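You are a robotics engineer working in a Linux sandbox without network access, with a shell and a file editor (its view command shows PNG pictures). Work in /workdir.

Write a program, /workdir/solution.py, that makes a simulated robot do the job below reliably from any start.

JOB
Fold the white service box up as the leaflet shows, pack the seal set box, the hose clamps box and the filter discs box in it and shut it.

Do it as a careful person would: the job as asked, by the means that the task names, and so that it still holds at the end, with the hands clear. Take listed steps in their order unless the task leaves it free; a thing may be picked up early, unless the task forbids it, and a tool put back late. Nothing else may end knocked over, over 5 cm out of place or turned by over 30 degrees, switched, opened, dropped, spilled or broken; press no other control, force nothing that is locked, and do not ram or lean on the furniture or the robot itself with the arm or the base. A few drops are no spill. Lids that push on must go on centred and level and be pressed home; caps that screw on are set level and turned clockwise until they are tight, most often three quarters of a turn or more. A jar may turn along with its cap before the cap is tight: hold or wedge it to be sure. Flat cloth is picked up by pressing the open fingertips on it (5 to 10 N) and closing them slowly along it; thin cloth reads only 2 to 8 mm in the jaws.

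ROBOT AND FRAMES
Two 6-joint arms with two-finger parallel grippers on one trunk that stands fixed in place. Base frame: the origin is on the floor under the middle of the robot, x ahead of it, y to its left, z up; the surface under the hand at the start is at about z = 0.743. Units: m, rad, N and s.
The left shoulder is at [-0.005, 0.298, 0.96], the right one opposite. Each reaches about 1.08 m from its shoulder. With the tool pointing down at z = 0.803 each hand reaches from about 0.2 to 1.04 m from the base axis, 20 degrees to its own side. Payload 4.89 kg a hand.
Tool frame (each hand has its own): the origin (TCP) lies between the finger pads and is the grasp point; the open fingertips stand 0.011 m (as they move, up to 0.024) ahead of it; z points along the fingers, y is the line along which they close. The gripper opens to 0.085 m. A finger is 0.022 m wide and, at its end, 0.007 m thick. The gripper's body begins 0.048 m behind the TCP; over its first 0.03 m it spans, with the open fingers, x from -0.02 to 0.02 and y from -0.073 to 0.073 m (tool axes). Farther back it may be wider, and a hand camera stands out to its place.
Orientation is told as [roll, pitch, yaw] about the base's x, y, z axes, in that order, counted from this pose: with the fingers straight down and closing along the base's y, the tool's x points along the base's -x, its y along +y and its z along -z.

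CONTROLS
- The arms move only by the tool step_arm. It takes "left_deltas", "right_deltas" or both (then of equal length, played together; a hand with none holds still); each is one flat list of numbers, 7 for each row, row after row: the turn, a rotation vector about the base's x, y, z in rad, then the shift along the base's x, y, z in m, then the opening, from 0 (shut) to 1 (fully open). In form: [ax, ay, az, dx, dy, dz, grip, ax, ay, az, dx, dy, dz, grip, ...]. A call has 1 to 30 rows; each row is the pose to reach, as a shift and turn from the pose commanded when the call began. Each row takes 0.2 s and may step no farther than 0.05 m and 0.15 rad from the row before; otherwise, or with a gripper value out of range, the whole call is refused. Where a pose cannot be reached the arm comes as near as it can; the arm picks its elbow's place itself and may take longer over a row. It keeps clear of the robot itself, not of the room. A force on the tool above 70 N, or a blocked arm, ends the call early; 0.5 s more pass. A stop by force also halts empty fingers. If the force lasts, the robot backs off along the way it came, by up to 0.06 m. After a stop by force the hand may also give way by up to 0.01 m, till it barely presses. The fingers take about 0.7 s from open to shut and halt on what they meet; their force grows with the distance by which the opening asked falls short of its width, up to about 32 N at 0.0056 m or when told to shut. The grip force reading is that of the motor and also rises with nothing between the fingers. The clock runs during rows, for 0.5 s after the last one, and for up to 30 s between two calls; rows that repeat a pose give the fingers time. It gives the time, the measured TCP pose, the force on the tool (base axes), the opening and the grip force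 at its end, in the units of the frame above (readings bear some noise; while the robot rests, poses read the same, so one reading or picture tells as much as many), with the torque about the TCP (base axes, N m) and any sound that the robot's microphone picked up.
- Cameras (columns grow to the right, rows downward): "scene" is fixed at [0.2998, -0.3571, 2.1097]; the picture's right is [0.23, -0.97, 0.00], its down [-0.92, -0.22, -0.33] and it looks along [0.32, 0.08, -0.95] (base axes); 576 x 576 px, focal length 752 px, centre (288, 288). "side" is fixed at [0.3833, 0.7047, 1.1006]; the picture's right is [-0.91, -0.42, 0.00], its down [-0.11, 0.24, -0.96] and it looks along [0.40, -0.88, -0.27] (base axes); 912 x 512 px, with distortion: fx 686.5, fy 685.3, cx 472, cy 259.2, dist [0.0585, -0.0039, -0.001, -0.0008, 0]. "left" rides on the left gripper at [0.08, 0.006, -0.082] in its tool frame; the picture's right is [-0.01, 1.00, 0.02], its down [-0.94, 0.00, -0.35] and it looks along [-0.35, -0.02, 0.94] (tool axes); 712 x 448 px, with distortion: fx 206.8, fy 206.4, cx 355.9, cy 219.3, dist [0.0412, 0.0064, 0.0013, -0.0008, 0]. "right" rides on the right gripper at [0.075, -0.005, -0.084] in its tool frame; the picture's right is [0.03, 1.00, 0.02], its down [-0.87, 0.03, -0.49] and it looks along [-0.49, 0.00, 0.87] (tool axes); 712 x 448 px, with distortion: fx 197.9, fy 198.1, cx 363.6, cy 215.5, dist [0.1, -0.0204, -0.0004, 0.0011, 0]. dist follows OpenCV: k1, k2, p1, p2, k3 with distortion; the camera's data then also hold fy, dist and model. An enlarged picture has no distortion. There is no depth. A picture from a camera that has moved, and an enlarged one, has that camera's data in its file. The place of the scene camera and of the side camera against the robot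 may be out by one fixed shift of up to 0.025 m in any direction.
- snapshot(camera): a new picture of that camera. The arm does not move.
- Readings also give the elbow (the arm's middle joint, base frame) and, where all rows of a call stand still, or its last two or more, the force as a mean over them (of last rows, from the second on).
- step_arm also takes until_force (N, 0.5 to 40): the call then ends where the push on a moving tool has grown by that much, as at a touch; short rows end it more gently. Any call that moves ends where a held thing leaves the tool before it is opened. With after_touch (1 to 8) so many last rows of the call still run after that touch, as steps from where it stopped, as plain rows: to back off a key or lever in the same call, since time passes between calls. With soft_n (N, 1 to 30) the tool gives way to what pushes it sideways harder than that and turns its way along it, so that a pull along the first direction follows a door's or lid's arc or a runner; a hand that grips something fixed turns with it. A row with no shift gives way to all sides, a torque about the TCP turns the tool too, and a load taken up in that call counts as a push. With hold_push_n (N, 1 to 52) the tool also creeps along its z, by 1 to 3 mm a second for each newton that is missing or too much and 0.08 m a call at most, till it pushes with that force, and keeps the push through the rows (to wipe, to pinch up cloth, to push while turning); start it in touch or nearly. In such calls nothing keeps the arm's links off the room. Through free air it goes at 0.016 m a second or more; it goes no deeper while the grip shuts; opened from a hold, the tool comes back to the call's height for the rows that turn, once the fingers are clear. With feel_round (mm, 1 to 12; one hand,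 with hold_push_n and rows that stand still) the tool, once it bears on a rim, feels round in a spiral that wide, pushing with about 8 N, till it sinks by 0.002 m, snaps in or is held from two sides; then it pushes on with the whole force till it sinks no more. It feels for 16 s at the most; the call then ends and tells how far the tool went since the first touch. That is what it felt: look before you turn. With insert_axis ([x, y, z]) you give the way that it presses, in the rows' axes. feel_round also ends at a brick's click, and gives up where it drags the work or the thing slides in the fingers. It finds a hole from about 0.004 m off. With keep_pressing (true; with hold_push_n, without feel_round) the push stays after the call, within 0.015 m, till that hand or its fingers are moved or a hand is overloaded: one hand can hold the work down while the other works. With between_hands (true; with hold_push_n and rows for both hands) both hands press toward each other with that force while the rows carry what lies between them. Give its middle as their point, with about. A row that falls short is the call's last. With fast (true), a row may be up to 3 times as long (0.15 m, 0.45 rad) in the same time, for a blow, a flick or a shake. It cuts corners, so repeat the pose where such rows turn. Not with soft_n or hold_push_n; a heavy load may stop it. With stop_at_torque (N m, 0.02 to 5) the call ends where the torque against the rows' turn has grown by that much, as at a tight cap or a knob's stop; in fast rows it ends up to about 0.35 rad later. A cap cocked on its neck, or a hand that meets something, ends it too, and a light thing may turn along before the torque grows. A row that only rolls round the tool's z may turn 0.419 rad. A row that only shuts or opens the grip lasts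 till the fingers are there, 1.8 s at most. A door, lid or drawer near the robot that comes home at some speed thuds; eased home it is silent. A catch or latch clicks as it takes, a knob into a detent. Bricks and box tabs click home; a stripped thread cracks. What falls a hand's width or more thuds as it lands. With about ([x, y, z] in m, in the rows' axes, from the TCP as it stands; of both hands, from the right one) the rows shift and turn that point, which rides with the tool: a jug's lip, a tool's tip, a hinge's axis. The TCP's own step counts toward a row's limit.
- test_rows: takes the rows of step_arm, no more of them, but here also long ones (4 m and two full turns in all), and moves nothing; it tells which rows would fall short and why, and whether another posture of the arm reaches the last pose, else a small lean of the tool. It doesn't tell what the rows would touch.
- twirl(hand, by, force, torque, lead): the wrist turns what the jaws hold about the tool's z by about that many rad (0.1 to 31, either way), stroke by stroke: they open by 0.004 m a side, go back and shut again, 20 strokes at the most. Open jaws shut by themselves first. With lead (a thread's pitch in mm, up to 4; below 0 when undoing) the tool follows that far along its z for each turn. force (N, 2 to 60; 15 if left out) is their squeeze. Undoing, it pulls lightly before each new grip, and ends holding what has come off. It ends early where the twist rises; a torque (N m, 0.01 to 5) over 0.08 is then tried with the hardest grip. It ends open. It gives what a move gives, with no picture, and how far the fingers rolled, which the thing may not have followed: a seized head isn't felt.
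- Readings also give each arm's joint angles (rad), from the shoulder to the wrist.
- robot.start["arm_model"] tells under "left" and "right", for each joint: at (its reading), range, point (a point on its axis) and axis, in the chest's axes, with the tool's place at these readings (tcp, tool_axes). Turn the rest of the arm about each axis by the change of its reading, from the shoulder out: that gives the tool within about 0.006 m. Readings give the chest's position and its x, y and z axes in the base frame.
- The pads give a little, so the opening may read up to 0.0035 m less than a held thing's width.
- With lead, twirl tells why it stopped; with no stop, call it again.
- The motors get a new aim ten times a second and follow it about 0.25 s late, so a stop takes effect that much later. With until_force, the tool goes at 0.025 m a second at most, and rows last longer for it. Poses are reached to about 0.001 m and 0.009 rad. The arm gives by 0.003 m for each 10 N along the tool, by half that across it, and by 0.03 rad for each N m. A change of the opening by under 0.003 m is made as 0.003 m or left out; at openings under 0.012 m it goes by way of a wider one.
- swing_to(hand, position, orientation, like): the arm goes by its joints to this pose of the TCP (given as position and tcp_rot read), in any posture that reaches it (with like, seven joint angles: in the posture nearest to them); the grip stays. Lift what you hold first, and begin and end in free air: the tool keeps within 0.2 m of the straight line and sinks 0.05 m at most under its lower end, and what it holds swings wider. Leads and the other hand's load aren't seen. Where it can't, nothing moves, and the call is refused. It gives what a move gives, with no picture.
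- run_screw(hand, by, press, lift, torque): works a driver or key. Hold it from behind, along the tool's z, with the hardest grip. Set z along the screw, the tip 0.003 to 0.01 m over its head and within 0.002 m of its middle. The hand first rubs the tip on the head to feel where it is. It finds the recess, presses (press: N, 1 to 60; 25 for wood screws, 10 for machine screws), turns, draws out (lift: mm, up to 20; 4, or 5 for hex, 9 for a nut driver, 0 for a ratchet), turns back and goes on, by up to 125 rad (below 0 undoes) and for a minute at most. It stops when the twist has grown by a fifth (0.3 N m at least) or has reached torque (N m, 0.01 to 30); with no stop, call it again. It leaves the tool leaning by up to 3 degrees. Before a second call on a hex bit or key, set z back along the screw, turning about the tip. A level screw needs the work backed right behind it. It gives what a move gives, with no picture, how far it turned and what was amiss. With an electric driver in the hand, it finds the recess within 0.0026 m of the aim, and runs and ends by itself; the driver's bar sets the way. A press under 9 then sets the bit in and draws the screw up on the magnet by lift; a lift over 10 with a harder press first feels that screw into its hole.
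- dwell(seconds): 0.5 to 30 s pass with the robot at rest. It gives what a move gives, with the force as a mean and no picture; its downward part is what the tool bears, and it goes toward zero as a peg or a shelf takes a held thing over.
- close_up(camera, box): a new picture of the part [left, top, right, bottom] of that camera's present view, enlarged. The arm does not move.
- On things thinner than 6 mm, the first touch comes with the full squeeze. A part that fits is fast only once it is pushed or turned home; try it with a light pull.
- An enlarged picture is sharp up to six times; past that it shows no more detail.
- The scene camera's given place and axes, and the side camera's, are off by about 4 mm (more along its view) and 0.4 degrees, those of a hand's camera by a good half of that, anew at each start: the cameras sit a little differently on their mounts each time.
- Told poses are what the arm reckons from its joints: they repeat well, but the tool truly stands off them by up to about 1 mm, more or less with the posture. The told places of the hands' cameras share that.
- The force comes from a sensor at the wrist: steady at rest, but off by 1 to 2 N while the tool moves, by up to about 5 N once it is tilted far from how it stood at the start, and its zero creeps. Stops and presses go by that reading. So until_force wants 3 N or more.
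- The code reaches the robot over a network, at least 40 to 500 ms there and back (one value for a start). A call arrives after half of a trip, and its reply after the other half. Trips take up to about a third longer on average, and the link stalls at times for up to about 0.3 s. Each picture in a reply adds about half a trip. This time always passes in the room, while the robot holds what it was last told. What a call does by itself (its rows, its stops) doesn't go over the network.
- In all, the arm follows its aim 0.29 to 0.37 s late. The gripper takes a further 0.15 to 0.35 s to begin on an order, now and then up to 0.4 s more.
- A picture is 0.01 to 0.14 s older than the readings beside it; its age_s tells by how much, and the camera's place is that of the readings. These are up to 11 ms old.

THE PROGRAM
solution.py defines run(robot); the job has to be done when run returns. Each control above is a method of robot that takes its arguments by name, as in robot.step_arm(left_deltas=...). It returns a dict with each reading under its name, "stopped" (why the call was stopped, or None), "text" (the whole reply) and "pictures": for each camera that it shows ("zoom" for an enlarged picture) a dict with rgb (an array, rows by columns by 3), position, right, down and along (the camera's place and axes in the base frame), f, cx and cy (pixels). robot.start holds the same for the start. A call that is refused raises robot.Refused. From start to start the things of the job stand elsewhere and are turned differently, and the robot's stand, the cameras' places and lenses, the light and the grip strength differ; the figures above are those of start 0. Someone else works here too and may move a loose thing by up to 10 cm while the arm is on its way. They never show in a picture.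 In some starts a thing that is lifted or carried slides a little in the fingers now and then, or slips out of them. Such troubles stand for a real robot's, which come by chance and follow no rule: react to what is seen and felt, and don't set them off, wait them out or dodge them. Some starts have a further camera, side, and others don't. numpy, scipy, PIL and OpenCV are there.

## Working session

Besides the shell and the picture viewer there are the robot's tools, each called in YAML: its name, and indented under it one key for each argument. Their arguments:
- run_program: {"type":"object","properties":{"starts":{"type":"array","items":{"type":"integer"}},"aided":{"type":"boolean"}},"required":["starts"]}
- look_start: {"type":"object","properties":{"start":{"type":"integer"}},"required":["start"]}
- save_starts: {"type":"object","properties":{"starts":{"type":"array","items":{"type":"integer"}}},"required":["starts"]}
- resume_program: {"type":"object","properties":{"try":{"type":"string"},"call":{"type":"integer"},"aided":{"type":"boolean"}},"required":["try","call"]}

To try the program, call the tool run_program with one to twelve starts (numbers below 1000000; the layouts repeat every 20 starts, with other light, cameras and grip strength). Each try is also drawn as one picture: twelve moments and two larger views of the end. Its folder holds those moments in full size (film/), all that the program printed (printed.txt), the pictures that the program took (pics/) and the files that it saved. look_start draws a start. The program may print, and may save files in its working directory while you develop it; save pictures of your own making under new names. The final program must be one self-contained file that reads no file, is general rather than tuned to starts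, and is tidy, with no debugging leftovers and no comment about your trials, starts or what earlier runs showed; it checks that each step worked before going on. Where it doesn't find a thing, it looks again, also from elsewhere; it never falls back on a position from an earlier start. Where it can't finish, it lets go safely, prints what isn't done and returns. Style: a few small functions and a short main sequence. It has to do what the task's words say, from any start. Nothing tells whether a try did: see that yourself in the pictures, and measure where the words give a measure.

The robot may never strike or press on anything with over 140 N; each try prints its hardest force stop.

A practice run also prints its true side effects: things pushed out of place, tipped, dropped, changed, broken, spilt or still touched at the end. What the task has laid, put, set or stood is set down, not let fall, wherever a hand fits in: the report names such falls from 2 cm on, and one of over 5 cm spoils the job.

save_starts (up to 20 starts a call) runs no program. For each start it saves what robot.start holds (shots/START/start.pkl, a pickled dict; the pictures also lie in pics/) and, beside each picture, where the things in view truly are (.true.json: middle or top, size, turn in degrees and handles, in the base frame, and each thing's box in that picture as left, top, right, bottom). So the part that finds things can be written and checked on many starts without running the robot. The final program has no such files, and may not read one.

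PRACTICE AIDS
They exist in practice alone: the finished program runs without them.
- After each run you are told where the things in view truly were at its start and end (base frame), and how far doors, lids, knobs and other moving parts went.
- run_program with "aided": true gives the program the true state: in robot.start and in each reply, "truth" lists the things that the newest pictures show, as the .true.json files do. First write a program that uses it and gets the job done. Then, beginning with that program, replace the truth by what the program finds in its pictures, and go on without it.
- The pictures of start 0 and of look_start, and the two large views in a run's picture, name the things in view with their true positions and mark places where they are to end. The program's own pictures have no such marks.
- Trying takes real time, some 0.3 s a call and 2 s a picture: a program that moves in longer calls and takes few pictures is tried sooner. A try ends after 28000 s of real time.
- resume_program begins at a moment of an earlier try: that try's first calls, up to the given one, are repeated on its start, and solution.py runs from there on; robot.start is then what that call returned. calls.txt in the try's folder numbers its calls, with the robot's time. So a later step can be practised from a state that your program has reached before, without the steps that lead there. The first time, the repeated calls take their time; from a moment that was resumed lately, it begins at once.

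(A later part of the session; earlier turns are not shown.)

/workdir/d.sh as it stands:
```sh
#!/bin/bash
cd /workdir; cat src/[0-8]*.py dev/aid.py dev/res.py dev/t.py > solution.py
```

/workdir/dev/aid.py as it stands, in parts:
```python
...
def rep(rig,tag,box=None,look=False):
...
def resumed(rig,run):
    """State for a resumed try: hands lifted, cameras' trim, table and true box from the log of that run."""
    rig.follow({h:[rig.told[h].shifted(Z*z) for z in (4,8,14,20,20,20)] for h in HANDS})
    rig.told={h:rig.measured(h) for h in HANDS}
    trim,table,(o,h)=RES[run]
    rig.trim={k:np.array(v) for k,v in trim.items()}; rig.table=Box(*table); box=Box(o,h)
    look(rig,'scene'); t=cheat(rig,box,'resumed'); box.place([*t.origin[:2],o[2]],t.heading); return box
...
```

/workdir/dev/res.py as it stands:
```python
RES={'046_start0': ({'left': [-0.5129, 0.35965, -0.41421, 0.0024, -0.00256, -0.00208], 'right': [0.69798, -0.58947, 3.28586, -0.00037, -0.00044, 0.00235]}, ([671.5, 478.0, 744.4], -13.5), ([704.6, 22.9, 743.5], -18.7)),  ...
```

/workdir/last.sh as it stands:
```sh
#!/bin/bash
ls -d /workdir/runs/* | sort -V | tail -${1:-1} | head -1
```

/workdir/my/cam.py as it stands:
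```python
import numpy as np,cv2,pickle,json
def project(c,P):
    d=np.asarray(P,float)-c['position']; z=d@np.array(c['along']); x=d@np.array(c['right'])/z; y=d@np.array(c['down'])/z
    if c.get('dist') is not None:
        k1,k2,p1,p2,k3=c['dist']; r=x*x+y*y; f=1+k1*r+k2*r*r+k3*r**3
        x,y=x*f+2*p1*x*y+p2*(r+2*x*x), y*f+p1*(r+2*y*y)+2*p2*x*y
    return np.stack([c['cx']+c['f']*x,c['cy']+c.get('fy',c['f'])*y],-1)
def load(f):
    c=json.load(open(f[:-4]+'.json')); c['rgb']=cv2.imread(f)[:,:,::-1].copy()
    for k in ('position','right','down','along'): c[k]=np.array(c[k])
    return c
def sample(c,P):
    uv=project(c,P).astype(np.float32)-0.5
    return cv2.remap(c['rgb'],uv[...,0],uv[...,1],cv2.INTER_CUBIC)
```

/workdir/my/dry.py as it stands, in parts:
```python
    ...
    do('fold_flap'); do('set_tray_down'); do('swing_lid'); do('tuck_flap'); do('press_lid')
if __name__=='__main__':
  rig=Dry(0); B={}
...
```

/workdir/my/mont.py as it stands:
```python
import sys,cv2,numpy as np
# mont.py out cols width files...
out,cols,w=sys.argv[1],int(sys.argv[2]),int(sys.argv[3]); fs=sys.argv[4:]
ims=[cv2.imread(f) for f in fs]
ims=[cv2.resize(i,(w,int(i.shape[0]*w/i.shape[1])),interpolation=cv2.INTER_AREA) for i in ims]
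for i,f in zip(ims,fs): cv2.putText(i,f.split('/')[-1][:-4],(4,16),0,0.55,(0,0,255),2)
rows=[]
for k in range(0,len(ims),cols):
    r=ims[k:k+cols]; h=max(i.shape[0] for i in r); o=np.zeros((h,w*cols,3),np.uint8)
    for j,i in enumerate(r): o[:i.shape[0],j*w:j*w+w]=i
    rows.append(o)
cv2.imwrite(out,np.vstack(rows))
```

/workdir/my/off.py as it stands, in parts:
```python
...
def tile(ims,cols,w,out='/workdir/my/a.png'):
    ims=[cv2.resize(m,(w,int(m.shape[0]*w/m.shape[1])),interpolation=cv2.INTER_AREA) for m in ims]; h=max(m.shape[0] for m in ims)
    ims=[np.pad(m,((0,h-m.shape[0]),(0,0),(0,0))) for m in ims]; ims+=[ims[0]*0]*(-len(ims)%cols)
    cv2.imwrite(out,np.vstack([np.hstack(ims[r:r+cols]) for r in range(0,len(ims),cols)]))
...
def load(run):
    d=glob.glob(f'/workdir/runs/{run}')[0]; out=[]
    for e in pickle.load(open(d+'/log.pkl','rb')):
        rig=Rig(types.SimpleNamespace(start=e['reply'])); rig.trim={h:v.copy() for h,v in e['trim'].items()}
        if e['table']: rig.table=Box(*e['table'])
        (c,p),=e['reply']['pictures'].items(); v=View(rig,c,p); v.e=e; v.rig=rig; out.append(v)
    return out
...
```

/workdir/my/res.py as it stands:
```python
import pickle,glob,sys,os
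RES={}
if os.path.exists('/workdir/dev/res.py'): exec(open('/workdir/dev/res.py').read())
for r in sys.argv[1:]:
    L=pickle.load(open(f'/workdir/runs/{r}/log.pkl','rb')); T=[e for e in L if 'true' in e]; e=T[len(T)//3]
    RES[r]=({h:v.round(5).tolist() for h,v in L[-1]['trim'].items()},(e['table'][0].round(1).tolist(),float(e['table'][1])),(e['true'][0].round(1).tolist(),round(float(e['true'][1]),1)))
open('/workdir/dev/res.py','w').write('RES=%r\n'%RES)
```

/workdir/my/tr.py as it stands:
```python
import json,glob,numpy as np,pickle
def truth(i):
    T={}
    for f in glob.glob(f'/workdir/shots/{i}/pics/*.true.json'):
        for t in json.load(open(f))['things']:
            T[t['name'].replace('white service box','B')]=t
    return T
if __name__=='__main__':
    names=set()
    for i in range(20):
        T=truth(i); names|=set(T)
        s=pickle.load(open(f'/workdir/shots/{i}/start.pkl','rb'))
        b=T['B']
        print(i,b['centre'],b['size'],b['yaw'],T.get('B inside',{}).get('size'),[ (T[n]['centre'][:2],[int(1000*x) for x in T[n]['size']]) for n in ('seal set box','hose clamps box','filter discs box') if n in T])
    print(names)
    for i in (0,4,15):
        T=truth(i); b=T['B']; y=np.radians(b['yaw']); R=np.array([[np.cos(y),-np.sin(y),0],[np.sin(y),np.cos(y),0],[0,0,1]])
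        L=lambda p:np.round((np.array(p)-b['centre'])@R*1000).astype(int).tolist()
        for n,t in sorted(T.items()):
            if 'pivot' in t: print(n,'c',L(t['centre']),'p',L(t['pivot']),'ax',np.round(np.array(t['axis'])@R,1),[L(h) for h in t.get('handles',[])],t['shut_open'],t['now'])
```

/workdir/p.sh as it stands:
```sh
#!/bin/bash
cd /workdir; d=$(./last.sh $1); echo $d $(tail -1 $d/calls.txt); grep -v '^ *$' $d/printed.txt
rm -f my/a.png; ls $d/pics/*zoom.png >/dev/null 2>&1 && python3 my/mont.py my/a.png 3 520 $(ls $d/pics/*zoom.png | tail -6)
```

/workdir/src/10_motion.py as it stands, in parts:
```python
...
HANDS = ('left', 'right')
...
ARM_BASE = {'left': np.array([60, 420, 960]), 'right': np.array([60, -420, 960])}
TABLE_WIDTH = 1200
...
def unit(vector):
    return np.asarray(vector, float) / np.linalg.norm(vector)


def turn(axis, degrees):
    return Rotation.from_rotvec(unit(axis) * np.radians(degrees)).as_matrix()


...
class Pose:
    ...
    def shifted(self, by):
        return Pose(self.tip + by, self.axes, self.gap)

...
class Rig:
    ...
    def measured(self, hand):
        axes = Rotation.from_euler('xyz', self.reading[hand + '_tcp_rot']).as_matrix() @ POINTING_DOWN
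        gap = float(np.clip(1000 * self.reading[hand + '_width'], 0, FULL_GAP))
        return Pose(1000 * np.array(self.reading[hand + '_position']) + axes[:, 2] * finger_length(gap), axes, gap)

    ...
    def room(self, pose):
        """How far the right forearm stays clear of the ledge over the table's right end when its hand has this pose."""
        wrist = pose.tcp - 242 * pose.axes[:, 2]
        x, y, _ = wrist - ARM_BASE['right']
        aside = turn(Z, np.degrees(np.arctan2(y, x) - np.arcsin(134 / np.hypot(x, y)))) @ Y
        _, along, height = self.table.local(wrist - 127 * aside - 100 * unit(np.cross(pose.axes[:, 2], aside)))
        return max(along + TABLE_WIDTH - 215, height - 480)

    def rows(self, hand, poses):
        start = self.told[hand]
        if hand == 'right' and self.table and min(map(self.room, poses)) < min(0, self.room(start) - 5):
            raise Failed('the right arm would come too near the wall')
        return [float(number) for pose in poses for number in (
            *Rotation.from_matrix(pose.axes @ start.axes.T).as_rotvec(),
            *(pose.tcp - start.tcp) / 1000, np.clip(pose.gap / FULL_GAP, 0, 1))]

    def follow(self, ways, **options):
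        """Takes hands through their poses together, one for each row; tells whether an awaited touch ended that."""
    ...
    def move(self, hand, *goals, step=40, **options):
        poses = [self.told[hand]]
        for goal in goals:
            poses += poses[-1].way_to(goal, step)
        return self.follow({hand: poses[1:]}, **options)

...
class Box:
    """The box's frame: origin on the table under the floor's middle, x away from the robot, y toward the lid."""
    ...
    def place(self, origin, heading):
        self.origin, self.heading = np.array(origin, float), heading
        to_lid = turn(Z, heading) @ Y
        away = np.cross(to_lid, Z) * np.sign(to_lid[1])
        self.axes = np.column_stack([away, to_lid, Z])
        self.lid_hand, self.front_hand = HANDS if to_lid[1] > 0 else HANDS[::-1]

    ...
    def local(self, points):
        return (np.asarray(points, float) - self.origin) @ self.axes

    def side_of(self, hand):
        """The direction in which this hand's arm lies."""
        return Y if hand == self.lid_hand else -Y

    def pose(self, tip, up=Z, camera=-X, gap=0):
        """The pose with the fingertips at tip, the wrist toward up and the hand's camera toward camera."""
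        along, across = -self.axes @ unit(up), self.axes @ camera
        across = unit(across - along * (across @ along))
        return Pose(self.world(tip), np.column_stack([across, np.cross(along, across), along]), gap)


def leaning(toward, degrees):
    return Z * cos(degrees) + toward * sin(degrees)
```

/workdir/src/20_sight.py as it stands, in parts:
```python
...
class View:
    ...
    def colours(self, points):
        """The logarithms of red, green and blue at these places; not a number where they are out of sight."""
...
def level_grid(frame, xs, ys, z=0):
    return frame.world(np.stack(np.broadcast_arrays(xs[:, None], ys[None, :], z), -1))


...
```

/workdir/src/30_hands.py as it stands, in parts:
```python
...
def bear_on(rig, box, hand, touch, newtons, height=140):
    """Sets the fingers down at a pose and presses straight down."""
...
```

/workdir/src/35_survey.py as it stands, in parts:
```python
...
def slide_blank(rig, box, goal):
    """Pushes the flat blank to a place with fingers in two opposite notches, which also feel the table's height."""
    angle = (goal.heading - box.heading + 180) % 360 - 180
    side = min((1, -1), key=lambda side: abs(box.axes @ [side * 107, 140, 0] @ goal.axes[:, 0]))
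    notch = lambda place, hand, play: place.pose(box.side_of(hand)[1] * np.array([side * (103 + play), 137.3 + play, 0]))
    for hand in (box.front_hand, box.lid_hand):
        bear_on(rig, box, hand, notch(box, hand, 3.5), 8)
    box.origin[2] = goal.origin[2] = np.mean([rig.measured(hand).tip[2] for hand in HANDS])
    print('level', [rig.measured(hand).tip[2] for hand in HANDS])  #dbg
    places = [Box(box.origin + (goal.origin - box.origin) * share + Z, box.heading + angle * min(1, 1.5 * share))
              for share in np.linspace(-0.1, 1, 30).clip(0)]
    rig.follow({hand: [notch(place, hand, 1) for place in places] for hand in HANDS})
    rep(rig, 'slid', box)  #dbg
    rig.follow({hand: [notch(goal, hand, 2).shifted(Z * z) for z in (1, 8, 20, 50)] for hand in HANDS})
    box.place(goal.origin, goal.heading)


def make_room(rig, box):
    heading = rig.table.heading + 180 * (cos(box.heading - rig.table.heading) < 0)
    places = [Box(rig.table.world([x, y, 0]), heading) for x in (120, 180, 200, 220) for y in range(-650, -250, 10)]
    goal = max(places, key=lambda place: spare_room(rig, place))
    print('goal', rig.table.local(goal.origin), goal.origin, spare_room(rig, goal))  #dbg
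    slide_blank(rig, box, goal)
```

View /workdir/my/a.png

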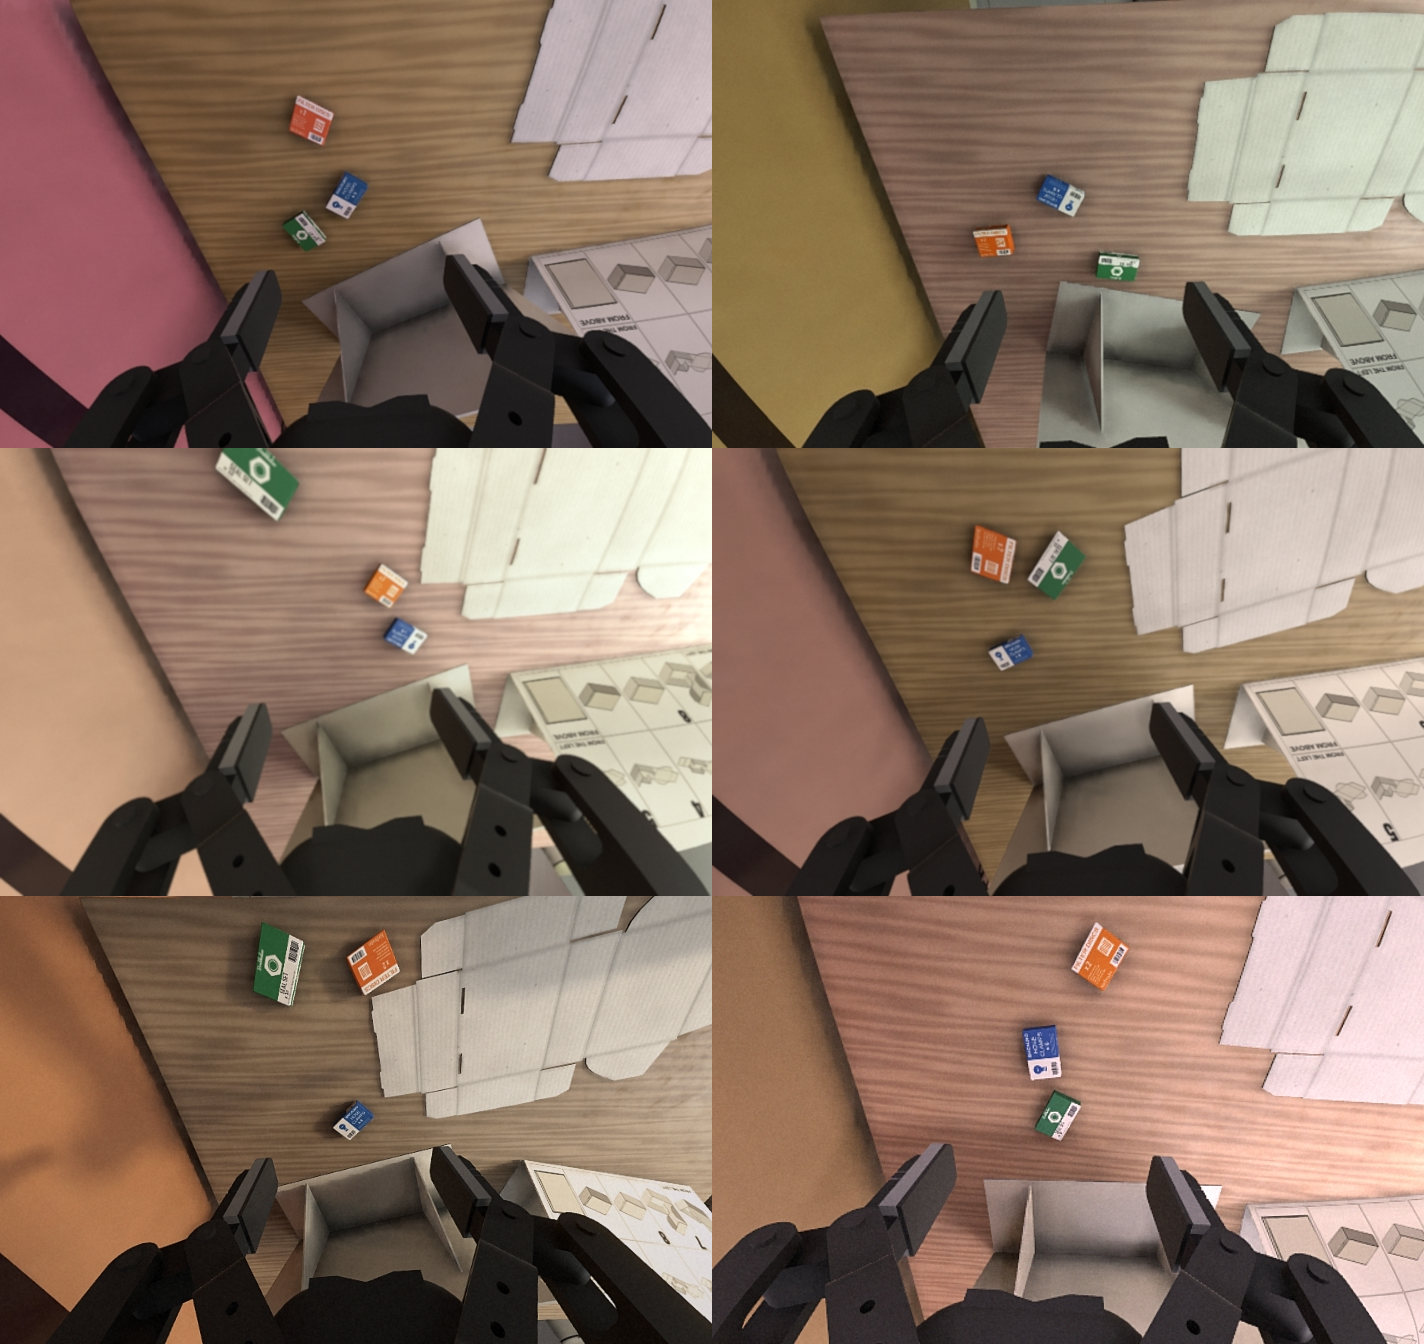

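```bash
cd /workdir; python3 - <<'E'
import sys,os; sys.path.insert(0,'/workdir/my')
from off import *
ims=[cv2.imread(f'shots/{s}/pics/000_side.png') for s in range(20) if os.path.exists(f'shots/{s}/pics/000_side.png')]
print([s for s in range(20) if os.path.exists(f'shots/{s}/pics/000_side.png')])
tile(ims[:4],2,640)
T=load('049_start21')[-1].e['truth']
for k,v in T.items():
    if not k.startswith('B'): print(k,{a:b for a,b in v.items() if a not in('name','box')})
E
```

```text
[0, 1, 2, 3, 4, 5, 6, 7, 8, 9, 10, 11, 12, 13, 14, 15, 16, 17, 18, 19]
seal set box {'centre': [0.629, -0.43, 0.748], 'size': [0.072, 0.048, 0.018], 'yaw': -105.0, 'tilt': 0, 'foot_top_z': [0.739, 0.757]}
hose clamps box {'centre': [0.481, -0.509, 0.748], 'size': [0.066, 0.042, 0.017], 'yaw': -125.0, 'tilt': 0, 'foot_top_z': [0.739, 0.756]}
filter discs box {'centre': [0.546, -0.636, 0.749], 'size': [0.055, 0.05, 0.019], 'yaw': 88.0, 'tilt': 0, 'foot_top_z': [0.739, 0.758]}
leaflet {'centre': [0.818, 0.126, 0.872], 'size': [0.42, 0.193, 0.265], 'yaw': -88.0, 'tilt': 0, 'foot_top_z': [0.739, 1.004]}
```

View /workdir/my/a.png

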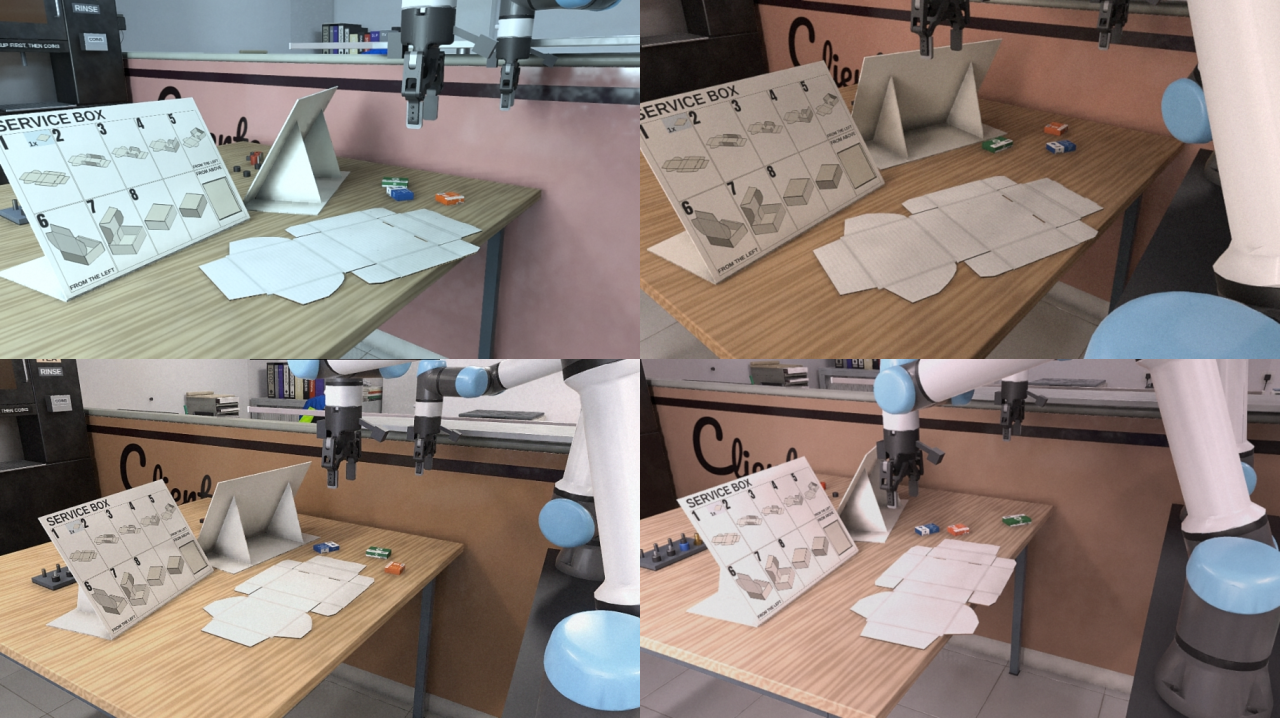

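```bash
cd /workdir; python3 - <<'E'
import sys,os; sys.path.insert(0,'/workdir/my')
from off import *
np.set_printoptions(precision=2)
for s in range(20,30):
    v=load(f'049_start{s}')[-1]; T=v.rig.table
    G=level_grid(T,np.arange(30,380,4),np.arange(-1150,-750,4),0); c=v.colours(G).reshape(-1,3); H=[[1,0],[-1,1],[0,-1]]
    wood=np.nanmedian(c@H,0); out=[wood,1.48*np.nanmedian(np.abs(c@H-wood),0)]; lum=np.nanmedian(c[:,2])
    for k in ('seal set box','hose clamps box','filter discs box'):
        t=v.e['truth'][k]; L,W,Hh=np.array(t['size'])*1000
        P=np.array(t['centre'])*1000+np.stack(np.broadcast_arrays(np.linspace(-.42,.42,20)[:,None]*L,np.linspace(-.42,.42,20)[None]*W,Hh/2),-1)@turn(Z,t['yaw']).T
        cc=v.colours(P).reshape(-1,3); cc=cc[np.isfinite(cc[:,0])]; o=np.argsort(cc.min(1)); out.append(np.median(cc[o[:150]]@H,0)-wood)
        if k[0]=='h': white=np.r_[np.median(cc[o[-30:]]@H,0)-wood,np.median(cc[o[-30:],2])-lum]
    print(s,*out,white)
E
```

```text
20 [0.25 0.31] [0.02 0.03] [-0.77  0.16] [-0.57 -0.69] [ 0.51 -0.01] [-0.18 -0.35  0.93]
21 [0.2  0.15] [0.03 0.01] [-0.89  0.34] [-0.62 -0.56] [0.48 0.72] [-0.21 -0.09  0.7 ]
22 [0.13 0.57] [0.02 0.05] [-0.64 -0.17] [-0.36 -0.81] [ 0.39 -0.06] [-0.12 -0.5   1.  ]
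23 [0.2  0.13] [0.02 0.01] [-0.73  0.27] [-0.4  -0.41] [0.27 0.52] [-0.22 -0.09  0.69]
24 [0.21 0.31] [0.02 0.02] [-0.69  0.05] [-0.44 -0.67] [0.46 0.33] [-0.14 -0.29  0.91]
25 [0.23 0.36] [0.04 0.03] [-0.88  0.12] [-0.57 -0.74] [0.46 0.37] [-0.21 -0.33  0.81]
26 [0.19 0.42] [0.03 0.05] [-0.55 -0.2 ] [-0.38 -0.82] [0.3 0.1] [-0.14 -0.43  1.02]
27 [0.21 0.24] [0.03 0.02] [-0.82  0.25] [-0.54 -0.59] [0.48 0.45] [-0.16 -0.2   0.84]
28 [0.28 0.29] [0.03 0.03] [-0.94  0.26] [-0.65 -0.64] [0.29 0.52] [-0.28 -0.23  0.73]
29 [0.29 0.15] [0.04 0.02] [-0.74  0.09] [-0.48 -0.66] [0.35 0.59] [-0.19 -0.18  0.72]
```

```bash
cd /workdir; cat > src/45_cartons.py <<'E'


CARTON_HEIGHT = 18
# For each small box: two blends of log red, green and blue that its colour raises, and its rough size.
CARTONS = {'seal set box': ([[-1, 1, 0], [-0.4, 1.4, -1]], (75, 50)),
           'hose clamps box': ([[-0.7, 0, 0.7], [0, -1.4, 1.4]], (70, 45)),
           'filter discs box': ([[1.2, -1.2, 0], [1.4, -0.4, -1]], (55, 50))}


class Carton:
    """A small box that lies flat: the place under its middle, the direction of its length, its size."""

    def __init__(self, foot, heading, size):
        self.foot, self.heading, self.size = np.array(foot), heading, np.array(size)

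    def distance(self, points):
        """How far these points lie outside it, seen from above."""
        beyond = np.abs(((points - self.foot) @ turn(Z, self.heading))[..., :2]) - self.size / 2
        return np.linalg.norm(beyond.clip(0), axis=-1) + beyond.max(-1).clip(max=0)


def patch_of_colour(view, name, grid):
    """The point of the grid around which the picture shows this small box's colour; None where it doesn't."""
    strength = (view.colours(grid) @ np.transpose(CARTONS[name][0])).min(-1)
    strength = ndimage.uniform_filter(np.nan_to_num(strength - np.nanmedian(strength).clip(0)), 9)
    return grid.reshape(-1, 3)[strength.argmax()] if strength.max() > 0.16 else None


def fit_carton(view, name, patch):
    """The small box around a patch of its colour, from its outline on the table; None where that doesn't fit."""
    size, span = np.array(CARTONS[name][1]), np.arange(-75, 75, 1.5)
    grid = level_grid(Box(patch, 0), span, span).reshape(-1, 3)
    colours = view.colours(grid)
    grid, (red, green, blue) = grid[np.isfinite(colours[:, 0])], colours[np.isfinite(colours[:, 0])].T
    cover = np.maximum(np.abs(red - green - np.median(red - green)) / 0.2, (blue - np.median(blue)) / 0.7)
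    cover = np.clip(2 * cover - 0.5, 0, 1)
    rays = (grid - view.position) / (view.position[2] - patch[2])
    layers = grid + rays * np.linspace(0, CARTON_HEIGHT, 3)[:, None, None]
    carton = lambda values: Carton(patch + [*values[:2], -CARTON_HEIGHT], values[2], size + values[3:])

    def misfit(values, blur):
        inside = 0.5 - 0.5 * np.tanh(carton(values).distance(layers).min(0) / blur)
        return np.concatenate([inside - cover, values[3:] * blur / 4, [values[3] * size[1] / size[0] - values[4]]])

    fit = lambda values, blur: optimize.least_squares(misfit, values, args=(blur,), xtol=1e-3, ftol=1e-4, method='lm')
    best = min((fit(fit([0, 0, heading, 0, 0], 4).x, 1) for heading in range(10, 180, 45)), key=lambda found: found.cost)
    found = carton(best.x)
    filled = cover[found.distance(grid) < 0].sum() * 1.5 ** 2 / found.size.prod()
    found.filled = filled  #dbg
    return found if filled > 0.75 and np.abs(found.size / size - 1).max() < 0.2 else None
E
cat > my/cart.py <<'E'
import sys,os; sys.path.insert(0,'/workdir/my')
from off import *
def err(c,t):
    e=(c.foot-np.array(t['centre'])*1000)@turn(Z,t['yaw']); return np.r_[e[:2],(c.heading-t['yaw']+90)%180-90,c.size-np.array(t['size'][:2])*1000]
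if __name__=='__main__':
  for r in sys.argv[1:]:
    v=load(r)[-1]; T=v.rig.table; T.origin[2]=v.e['truth']['seal set box']['foot_top_z'][0]*1000; out=[]; t0=time.time()
    for k in CARTONS:
        p=patch_of_colour(v,k,level_grid(T,np.arange(0,500,3),np.arange(-1170,-500,3),18)); c=p is not None and fit_carton(v,k,p)
        out.append('%s %.2f'%(err(c,v.e['truth'][k]),c.filled) if c else c)
    print(r,*out,'%.1fs'%(time.time()-t0))
E
python3 my/cart.py 049_start2{0,1,2,3,4,5,6,7,8,9}
```

```text
049_start20 [ 0.2 -1.1 -0.1  1.6  3.1] 0.99 [ 1.4 -1.8 -0.5  1.2  0.2] 0.98 [ 0.6 -0.1  1.5  3.7  0.8] 0.97 3.4s
049_start21 [-0.2  2.1  0.1  1.6  1. ] 0.99 [-0.   0.9  0.5  2.1  2. ] 0.98 [ 0.4 -2.3  1.5  4.2  1.1] 0.88 3.3s
049_start22 [-0.9 -0.6 -0.1  1.4  2.7] 0.98 [ 1.6  0.6 -0.4 -1.8 -1.5] 0.98 [0.  1.2 0.5 3.1 1.5] 0.96 3.5s
049_start23 [1.2 0.6 0.2 0.3 1.2] 0.85 [ 0.3 -0.7  0.6 -2.3  0.7] 0.98 [-1.6 -0.2  3.3  1.6  0.6] 0.77 4.0s
049_start24 [ 0.1  1.2 -0.6  2.3  0.8] 0.97 [ 0.3 -0.9 -1.2  1.6 -0.5] 0.98 [ 0.  -1.4  0.4  2.6  1.1] 0.96 3.2s
049_start25 [0.7 1.7 0.5 1.8 0.7] 0.99 [ 0.9  0.3 -0.4  0.5  1.5] 0.99 [-0.6 -1.7  0.4  1.2 -2.1] 0.88 3.3s
049_start26 [-0.4 -0.3 -0.9  0.9 -0.1] 0.98 [-0.8  0.5  0.3  0.4  0.7] 0.99 [-0.2 -1.5  0.1  2.6  2.6] 0.95 3.6s
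049_start27 [-1.5  1.2  0.2  2.4  2.4] 0.98 [-1.  -2.8 -0.8  0.4 -2.5] 0.97 [ 1.3  0.2 -0.9  3.3  2.7] 0.97 3.0s
049_start28 [-1.7  0.2 -0.3  3.5  0.1] 0.99 [-0.3 -0.6  0.   3.1  1.8] 0.99 [-3.4  0.2  2.8  5.4  1.3] 0.82 3.7s
049_start29 [ 1.3  1.  -0.1  0.8 -0.2] 0.98 [ 0.4 -0.4  0.4 -0.6  1. ] 0.99 [-1.3  0.1  1.   0.6 -0.3] 0.81 3.2s
```

```bash
cd /workdir; python3 - <<'E'
p='/workdir/src/10_motion.py'; s=open(p).read()
a=s.index("        _, along, height = self.table.local"); b=s.index("    def rows(")
s=s[:a]+'''        end = wrist - 127 * aside - 100 * unit(np.cross(pose.axes[:, 2], aside))
        reach = end - ARM_BASE['right']
        rise = np.degrees(np.arccos(min(1, (reach @ reach + 425 ** 2 - 392 ** 2) / 850 / np.linalg.norm(reach))))
        elbow = ARM_BASE['right'] + turn(aside, -rise) @ unit(reach) * 425
        _, along, height = self.table.local(np.vstack([np.linspace(end, elbow, 14), end - 20 * aside])).T
        inside = along + TABLE_WIDTH
        from_ledge = np.hypot((inside - 125).clip(0), (np.abs(height - 377) - 30).clip(0))
        return min(from_ledge.min(), inside[height < 377].min(initial=np.inf)) - 57

'''+s[b:]
open(p,'w').write(s)
p='/workdir/src/45_cartons.py'; s=open(p).read()
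s=s.replace('''    grid, (red, green, blue) = grid[np.isfinite(colours[:, 0])], colours[np.isfinite(colours[:, 0])].T
    cover = np.maximum(np.abs(red - green - np.median(red - green)) / 0.2, (blue - np.median(blue)) / 0.7)
    cover = np.clip(2 * cover - 0.5, 0, 1)
''','''    seen = np.isfinite(colours[:, 0])
    grid, (red, green, blue) = grid[seen], (colours[seen] - np.median(colours[seen], 0)).T
    cover = np.max([np.abs(red - green - np.median(red - green)) / 0.2, red / 0.6, blue / 0.7], 0)
    cover = np.clip(2 * cover - 0.55, 0, 1)
''').replace('filled > 0.75','filled > 0.7')
open(p,'w').write(s)
p='/workdir/src/35_survey.py'; s=open(p).read()
a=s.index("    notch = lambda"); b=s.index("def make_room")
s=s[:a]+'''    notch = lambda place, hand: place.pose(box.side_of(hand)[1] * np.array([side * 106.5, 141.5, 0]))
    for hand in (box.front_hand, box.lid_hand):
        bear_on(rig, box, hand, notch(box, hand), 8)
    box.origin[2] = goal.origin[2] = np.median([box.origin[2], *[rig.measured(hand).tip[2] + 0.3 for hand in HANDS]])
    print('level', [rig.measured(hand).tip[2] for hand in HANDS])  #dbg
    places = [Box(box.origin + (goal.origin - box.origin) * share - Z, box.heading + angle * min(1, 1.5 * share))
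              for share in np.linspace(0, 1, 30)]
    rig.follow({hand: [notch(place, hand) for place in places] for hand in HANDS})
    rep(rig, 'slid', box)  #dbg
    rig.follow({hand: [notch(goal, hand).shifted(Z * z) for z in (2, 8, 20, 50)] for hand in HANDS})
    box.place(goal.origin, goal.heading)


'''+s[b:]
open(p,'w').write(s)
E
python3 my/cart.py 049_start2{0,3,8,9}; python3 my/res.py 049_start26
cat > dev/t.py <<'E'
def trial(rig):
    box=resumed(rig,'049_start26'); T=rig.table; T.origin[2]=box.origin[2]; room=rig.room
    for x,y,z,lean in ((80,-850,10,0),(350,-850,30,0),(200,-850,100,0),(100,-1030,30,45)):
        rig.move('right',T.pose([200,-760,300],camera=-Y))
        rig.move('right',T.pose([x,-760,z+30],leaning(Y,lean),-Y),T.pose([x,y,z],leaning(Y,lean),-Y))
        rig.room=lambda p:99
        for k in range(22):
            try: rig.move('right',T.pose([x,y-4*k,z],leaning(Y,lean),-Y))
            except Exception as e: print(e)
            if 'leant' in rig.reading['text'] or np.linalg.norm(rig.measured('right').tip-rig.told['right'].tip)>2: break
        print(x,z,lean,k,T.local(rig.measured('right').tip),room(rig.measured('right')),T.local(rig.reading['right_elbow']*np.array(1000)))
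        rig.move('right',T.pose([x,y,z],leaning(Y,lean),-Y),T.pose([x,-760,z+30],leaning(Y,lean),-Y)); rig.room=room
E
./d.sh
```

```text
049_start20 [ 0.2 -1.1 -0.1  1.4  2.9] 0.99 [ 1.4 -1.8 -0.5  1.   0. ] 0.98 [ 0.6 -0.1  1.6  3.6  0.6] 0.97 3.4s
049_start23 [1.3 0.6 0.1 0.1 1. ] 0.84 [ 0.3 -0.8  0.7 -2.6  0.4] 0.98 [-1.6 -0.3  3.4  1.3  0.3] 0.80 3.6s
049_start28 [-1.7  0.2 -0.4  3.3 -0.2] 0.99 [-0.2 -0.6  0.   2.9  1.6] 0.99 [-3.4  0.2  2.8  5.   1. ] 0.82 4.1s
049_start29 [ 1.3  1.  -0.1  0.7 -0.3] 0.98 [ 0.4 -0.4  0.4 -0.8  0.9] 0.99 [-1.3  0.1  1.1  0.5 -0.5] 0.81 3.4s
```

resume_program:
  try: "049_start26"
  call: 29
  aided: true

```text
start 26: the program ran to its end; ended at 157 s after 76 calls; force stops 0; side effects: none; picture: runs/050_start26/film.png
truly, at the start (base frame, m): white service box middle [0.66, -0.043, 0.734], turned 7.0 degrees; seal set box middle [0.753, -0.327, 0.741], turned 141.0 degrees; white service box inside top [0.66, -0.042, 0.735], turned 7.0 degrees; hose clamps box middle [0.726, -0.457, 0.741], turned -166.0 degrees; filter discs box middle [0.648, -0.353, 0.742], turned -34.0 degrees; white service box back wall middle [0.646, 0.065, 0.734], turned to -0.0 degrees (shut 90.0, open 0.0); white service box lid middle [0.633, 0.168, 0.734], turned to 0.0 degrees (shut 90.0, open 0.0); white service box left back ear middle [0.524, 0.043, 0.734], turned to 0.0 degrees (shut 90.0, open 0.0); white service box left lid wing middle [0.522, 0.158, 0.734], turned to 0.0 degrees (shut 90.0, open 0.0); white service box right back ear middle [0.77, 0.074, 0.734], turned to 0.0 degrees (shut 90.0, open 0.0); white service box right lid wing middle [0.743, 0.186, 0.734], turned to 0.0 degrees (shut 90.0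, open 0.0); white service box lid flap middle [0.62, 0.267, 0.734], turned to -0.0 degrees (shut 90.0, open 0.0); white service box left side middle [0.537, -0.059, 0.734], turned to 0.0 degrees (shut 90.0, open 0.0); white service box right side middle [0.783, -0.028, 0.734], turned to -0.0 degrees (shut 90.0, open 0.0); white service box inner wall middle [0.683, -0.222, 0.734], turned to -0.0 degrees (shut 90.0, open 0.0); white service box left front ear middle [0.55, -0.161, 0.734], turned to -0.0 degrees (shut 90.0, open 0.0)
truly, at the end (base frame, m): white service box middle [0.614, 0.028, 0.734], turned -4.0 degrees; seal set box middle [0.753, -0.327, 0.741], turned 141.0 degrees; white service box inside top [0.614, 0.029, 0.735], turned -4.0 degrees; hose clamps box middle [0.726, -0.457, 0.741], turned -166.0 degrees; filter discs box middle [0.648, -0.353, 0.742], turned -34.0 degrees; white service box inner wall middle [0.602, -0.153, 0.734], turned to 0.0 degrees (shut 90.0, open 0.0); white service box wall top middle [0.605, -0.117, 0.734], turned to 0.0 degrees (shut 90.0, open 0.0); white service box front wall middle [0.607, -0.082, 0.734], turned to 0.0 degrees (shut 90.0, open 0.0); white service box left front ear middle [0.484, -0.067, 0.734], turned to -0.0 degrees (shut 90.0, open 0.0); white service box right front ear middle [0.731, -0.083, 0.734], turned to 0.0 degrees (shut 90.0, open 0.0); white service box lid flap middle [0.634, 0.339, 0.734], turned to 0.0 degrees (shut 90.0, open 0.0); white service box left side middle [0.49, 0.036, 0.734], turned to 0.0 degrees (shut 90.0, open 0.0); white service box right side middle [0.738, 0.02, 0.734], turned to 0.0 degrees (shut 90.0, open 0.0); white service box lid middle [0.628, 0.24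, 0.734], turned to 0.0 degrees (shut 90.0, open 0.0); white service box right lid wing middle [0.739, 0.237, 0.734], turned to 0.0 degrees (shut 90.0, open 0.0); white service box left lid wing middle [0.517, 0.251, 0.734], turned to 0.0 degrees (shut 90.0, open 0.0)
truly, parts that move: white service box back wall turns from 90 (shut) to 0 (open) degrees: -0 at the start, -0 to -0 on the way, -0 at the end; white service box lid turns from 90 (shut) to 0 (open) degrees: 0 at the start, 0 to 0 on the way, 0 at the end; white service box left back ear turns from 90 (shut) to 0 (open) degrees: 0 at the start, 0 to 0 on the way, 0 at the end; white service box left lid wing turns from 90 (shut) to 0 (open) degrees: 0 at the start, 0 to 0 on the way, 0 at the end; white service box right back ear turns from 90 (shut) to 0 (open) degrees: 0 at the start, 0 to 0 on the way, 0 at the end; white service box right lid wing turns from 90 (shut) to 0 (open) degrees: 0 at the start, 0 to 0 on the way, 0 at the end; white service box lid flap turns from 90 (shut) to 0 (open) degrees: -0 at the start, -0 to -0 on the way, 0 at the end; white service box left side turns from 90 (shut) to 0 (open) degrees: 0 at the start, 0 to 0 on the way, 0 at the end
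```

```bash
cd /workdir; ./p.sh | cut -c1-190
```

```text
/workdir/runs/050_start26 105 156.7 s step_arm
   ! 22 the right forearm leant on something, up to 23 N
80 10 0 17 [  79.6 -916.4    9.9] -2.611700198962467 [-230.3 -998.   616.6]
   ! 23 the right forearm leant on something, up to 23 N
   ! 41 the right forearm leant on something, up to 12 N
350 30 0 15 [ 349.  -908.8   29.5] -3.631586165528539 [ -85.9 -999.   512.5]
   ! 42 the right forearm leant on something, up to 12 N
   ! 56 the right forearm leant on something, up to 5 N
200 100 0 11 [ 198.9 -894.    99.9] -15.117065862108802 [-216.3 -986.9  610.2]
   ! 57 the right forearm leant on something, up to 6 N
100 30 45 15 [   97.7 -1090.4    29.7] 7.319198112104914 [ -154.1 -1000.6   573.5]
```

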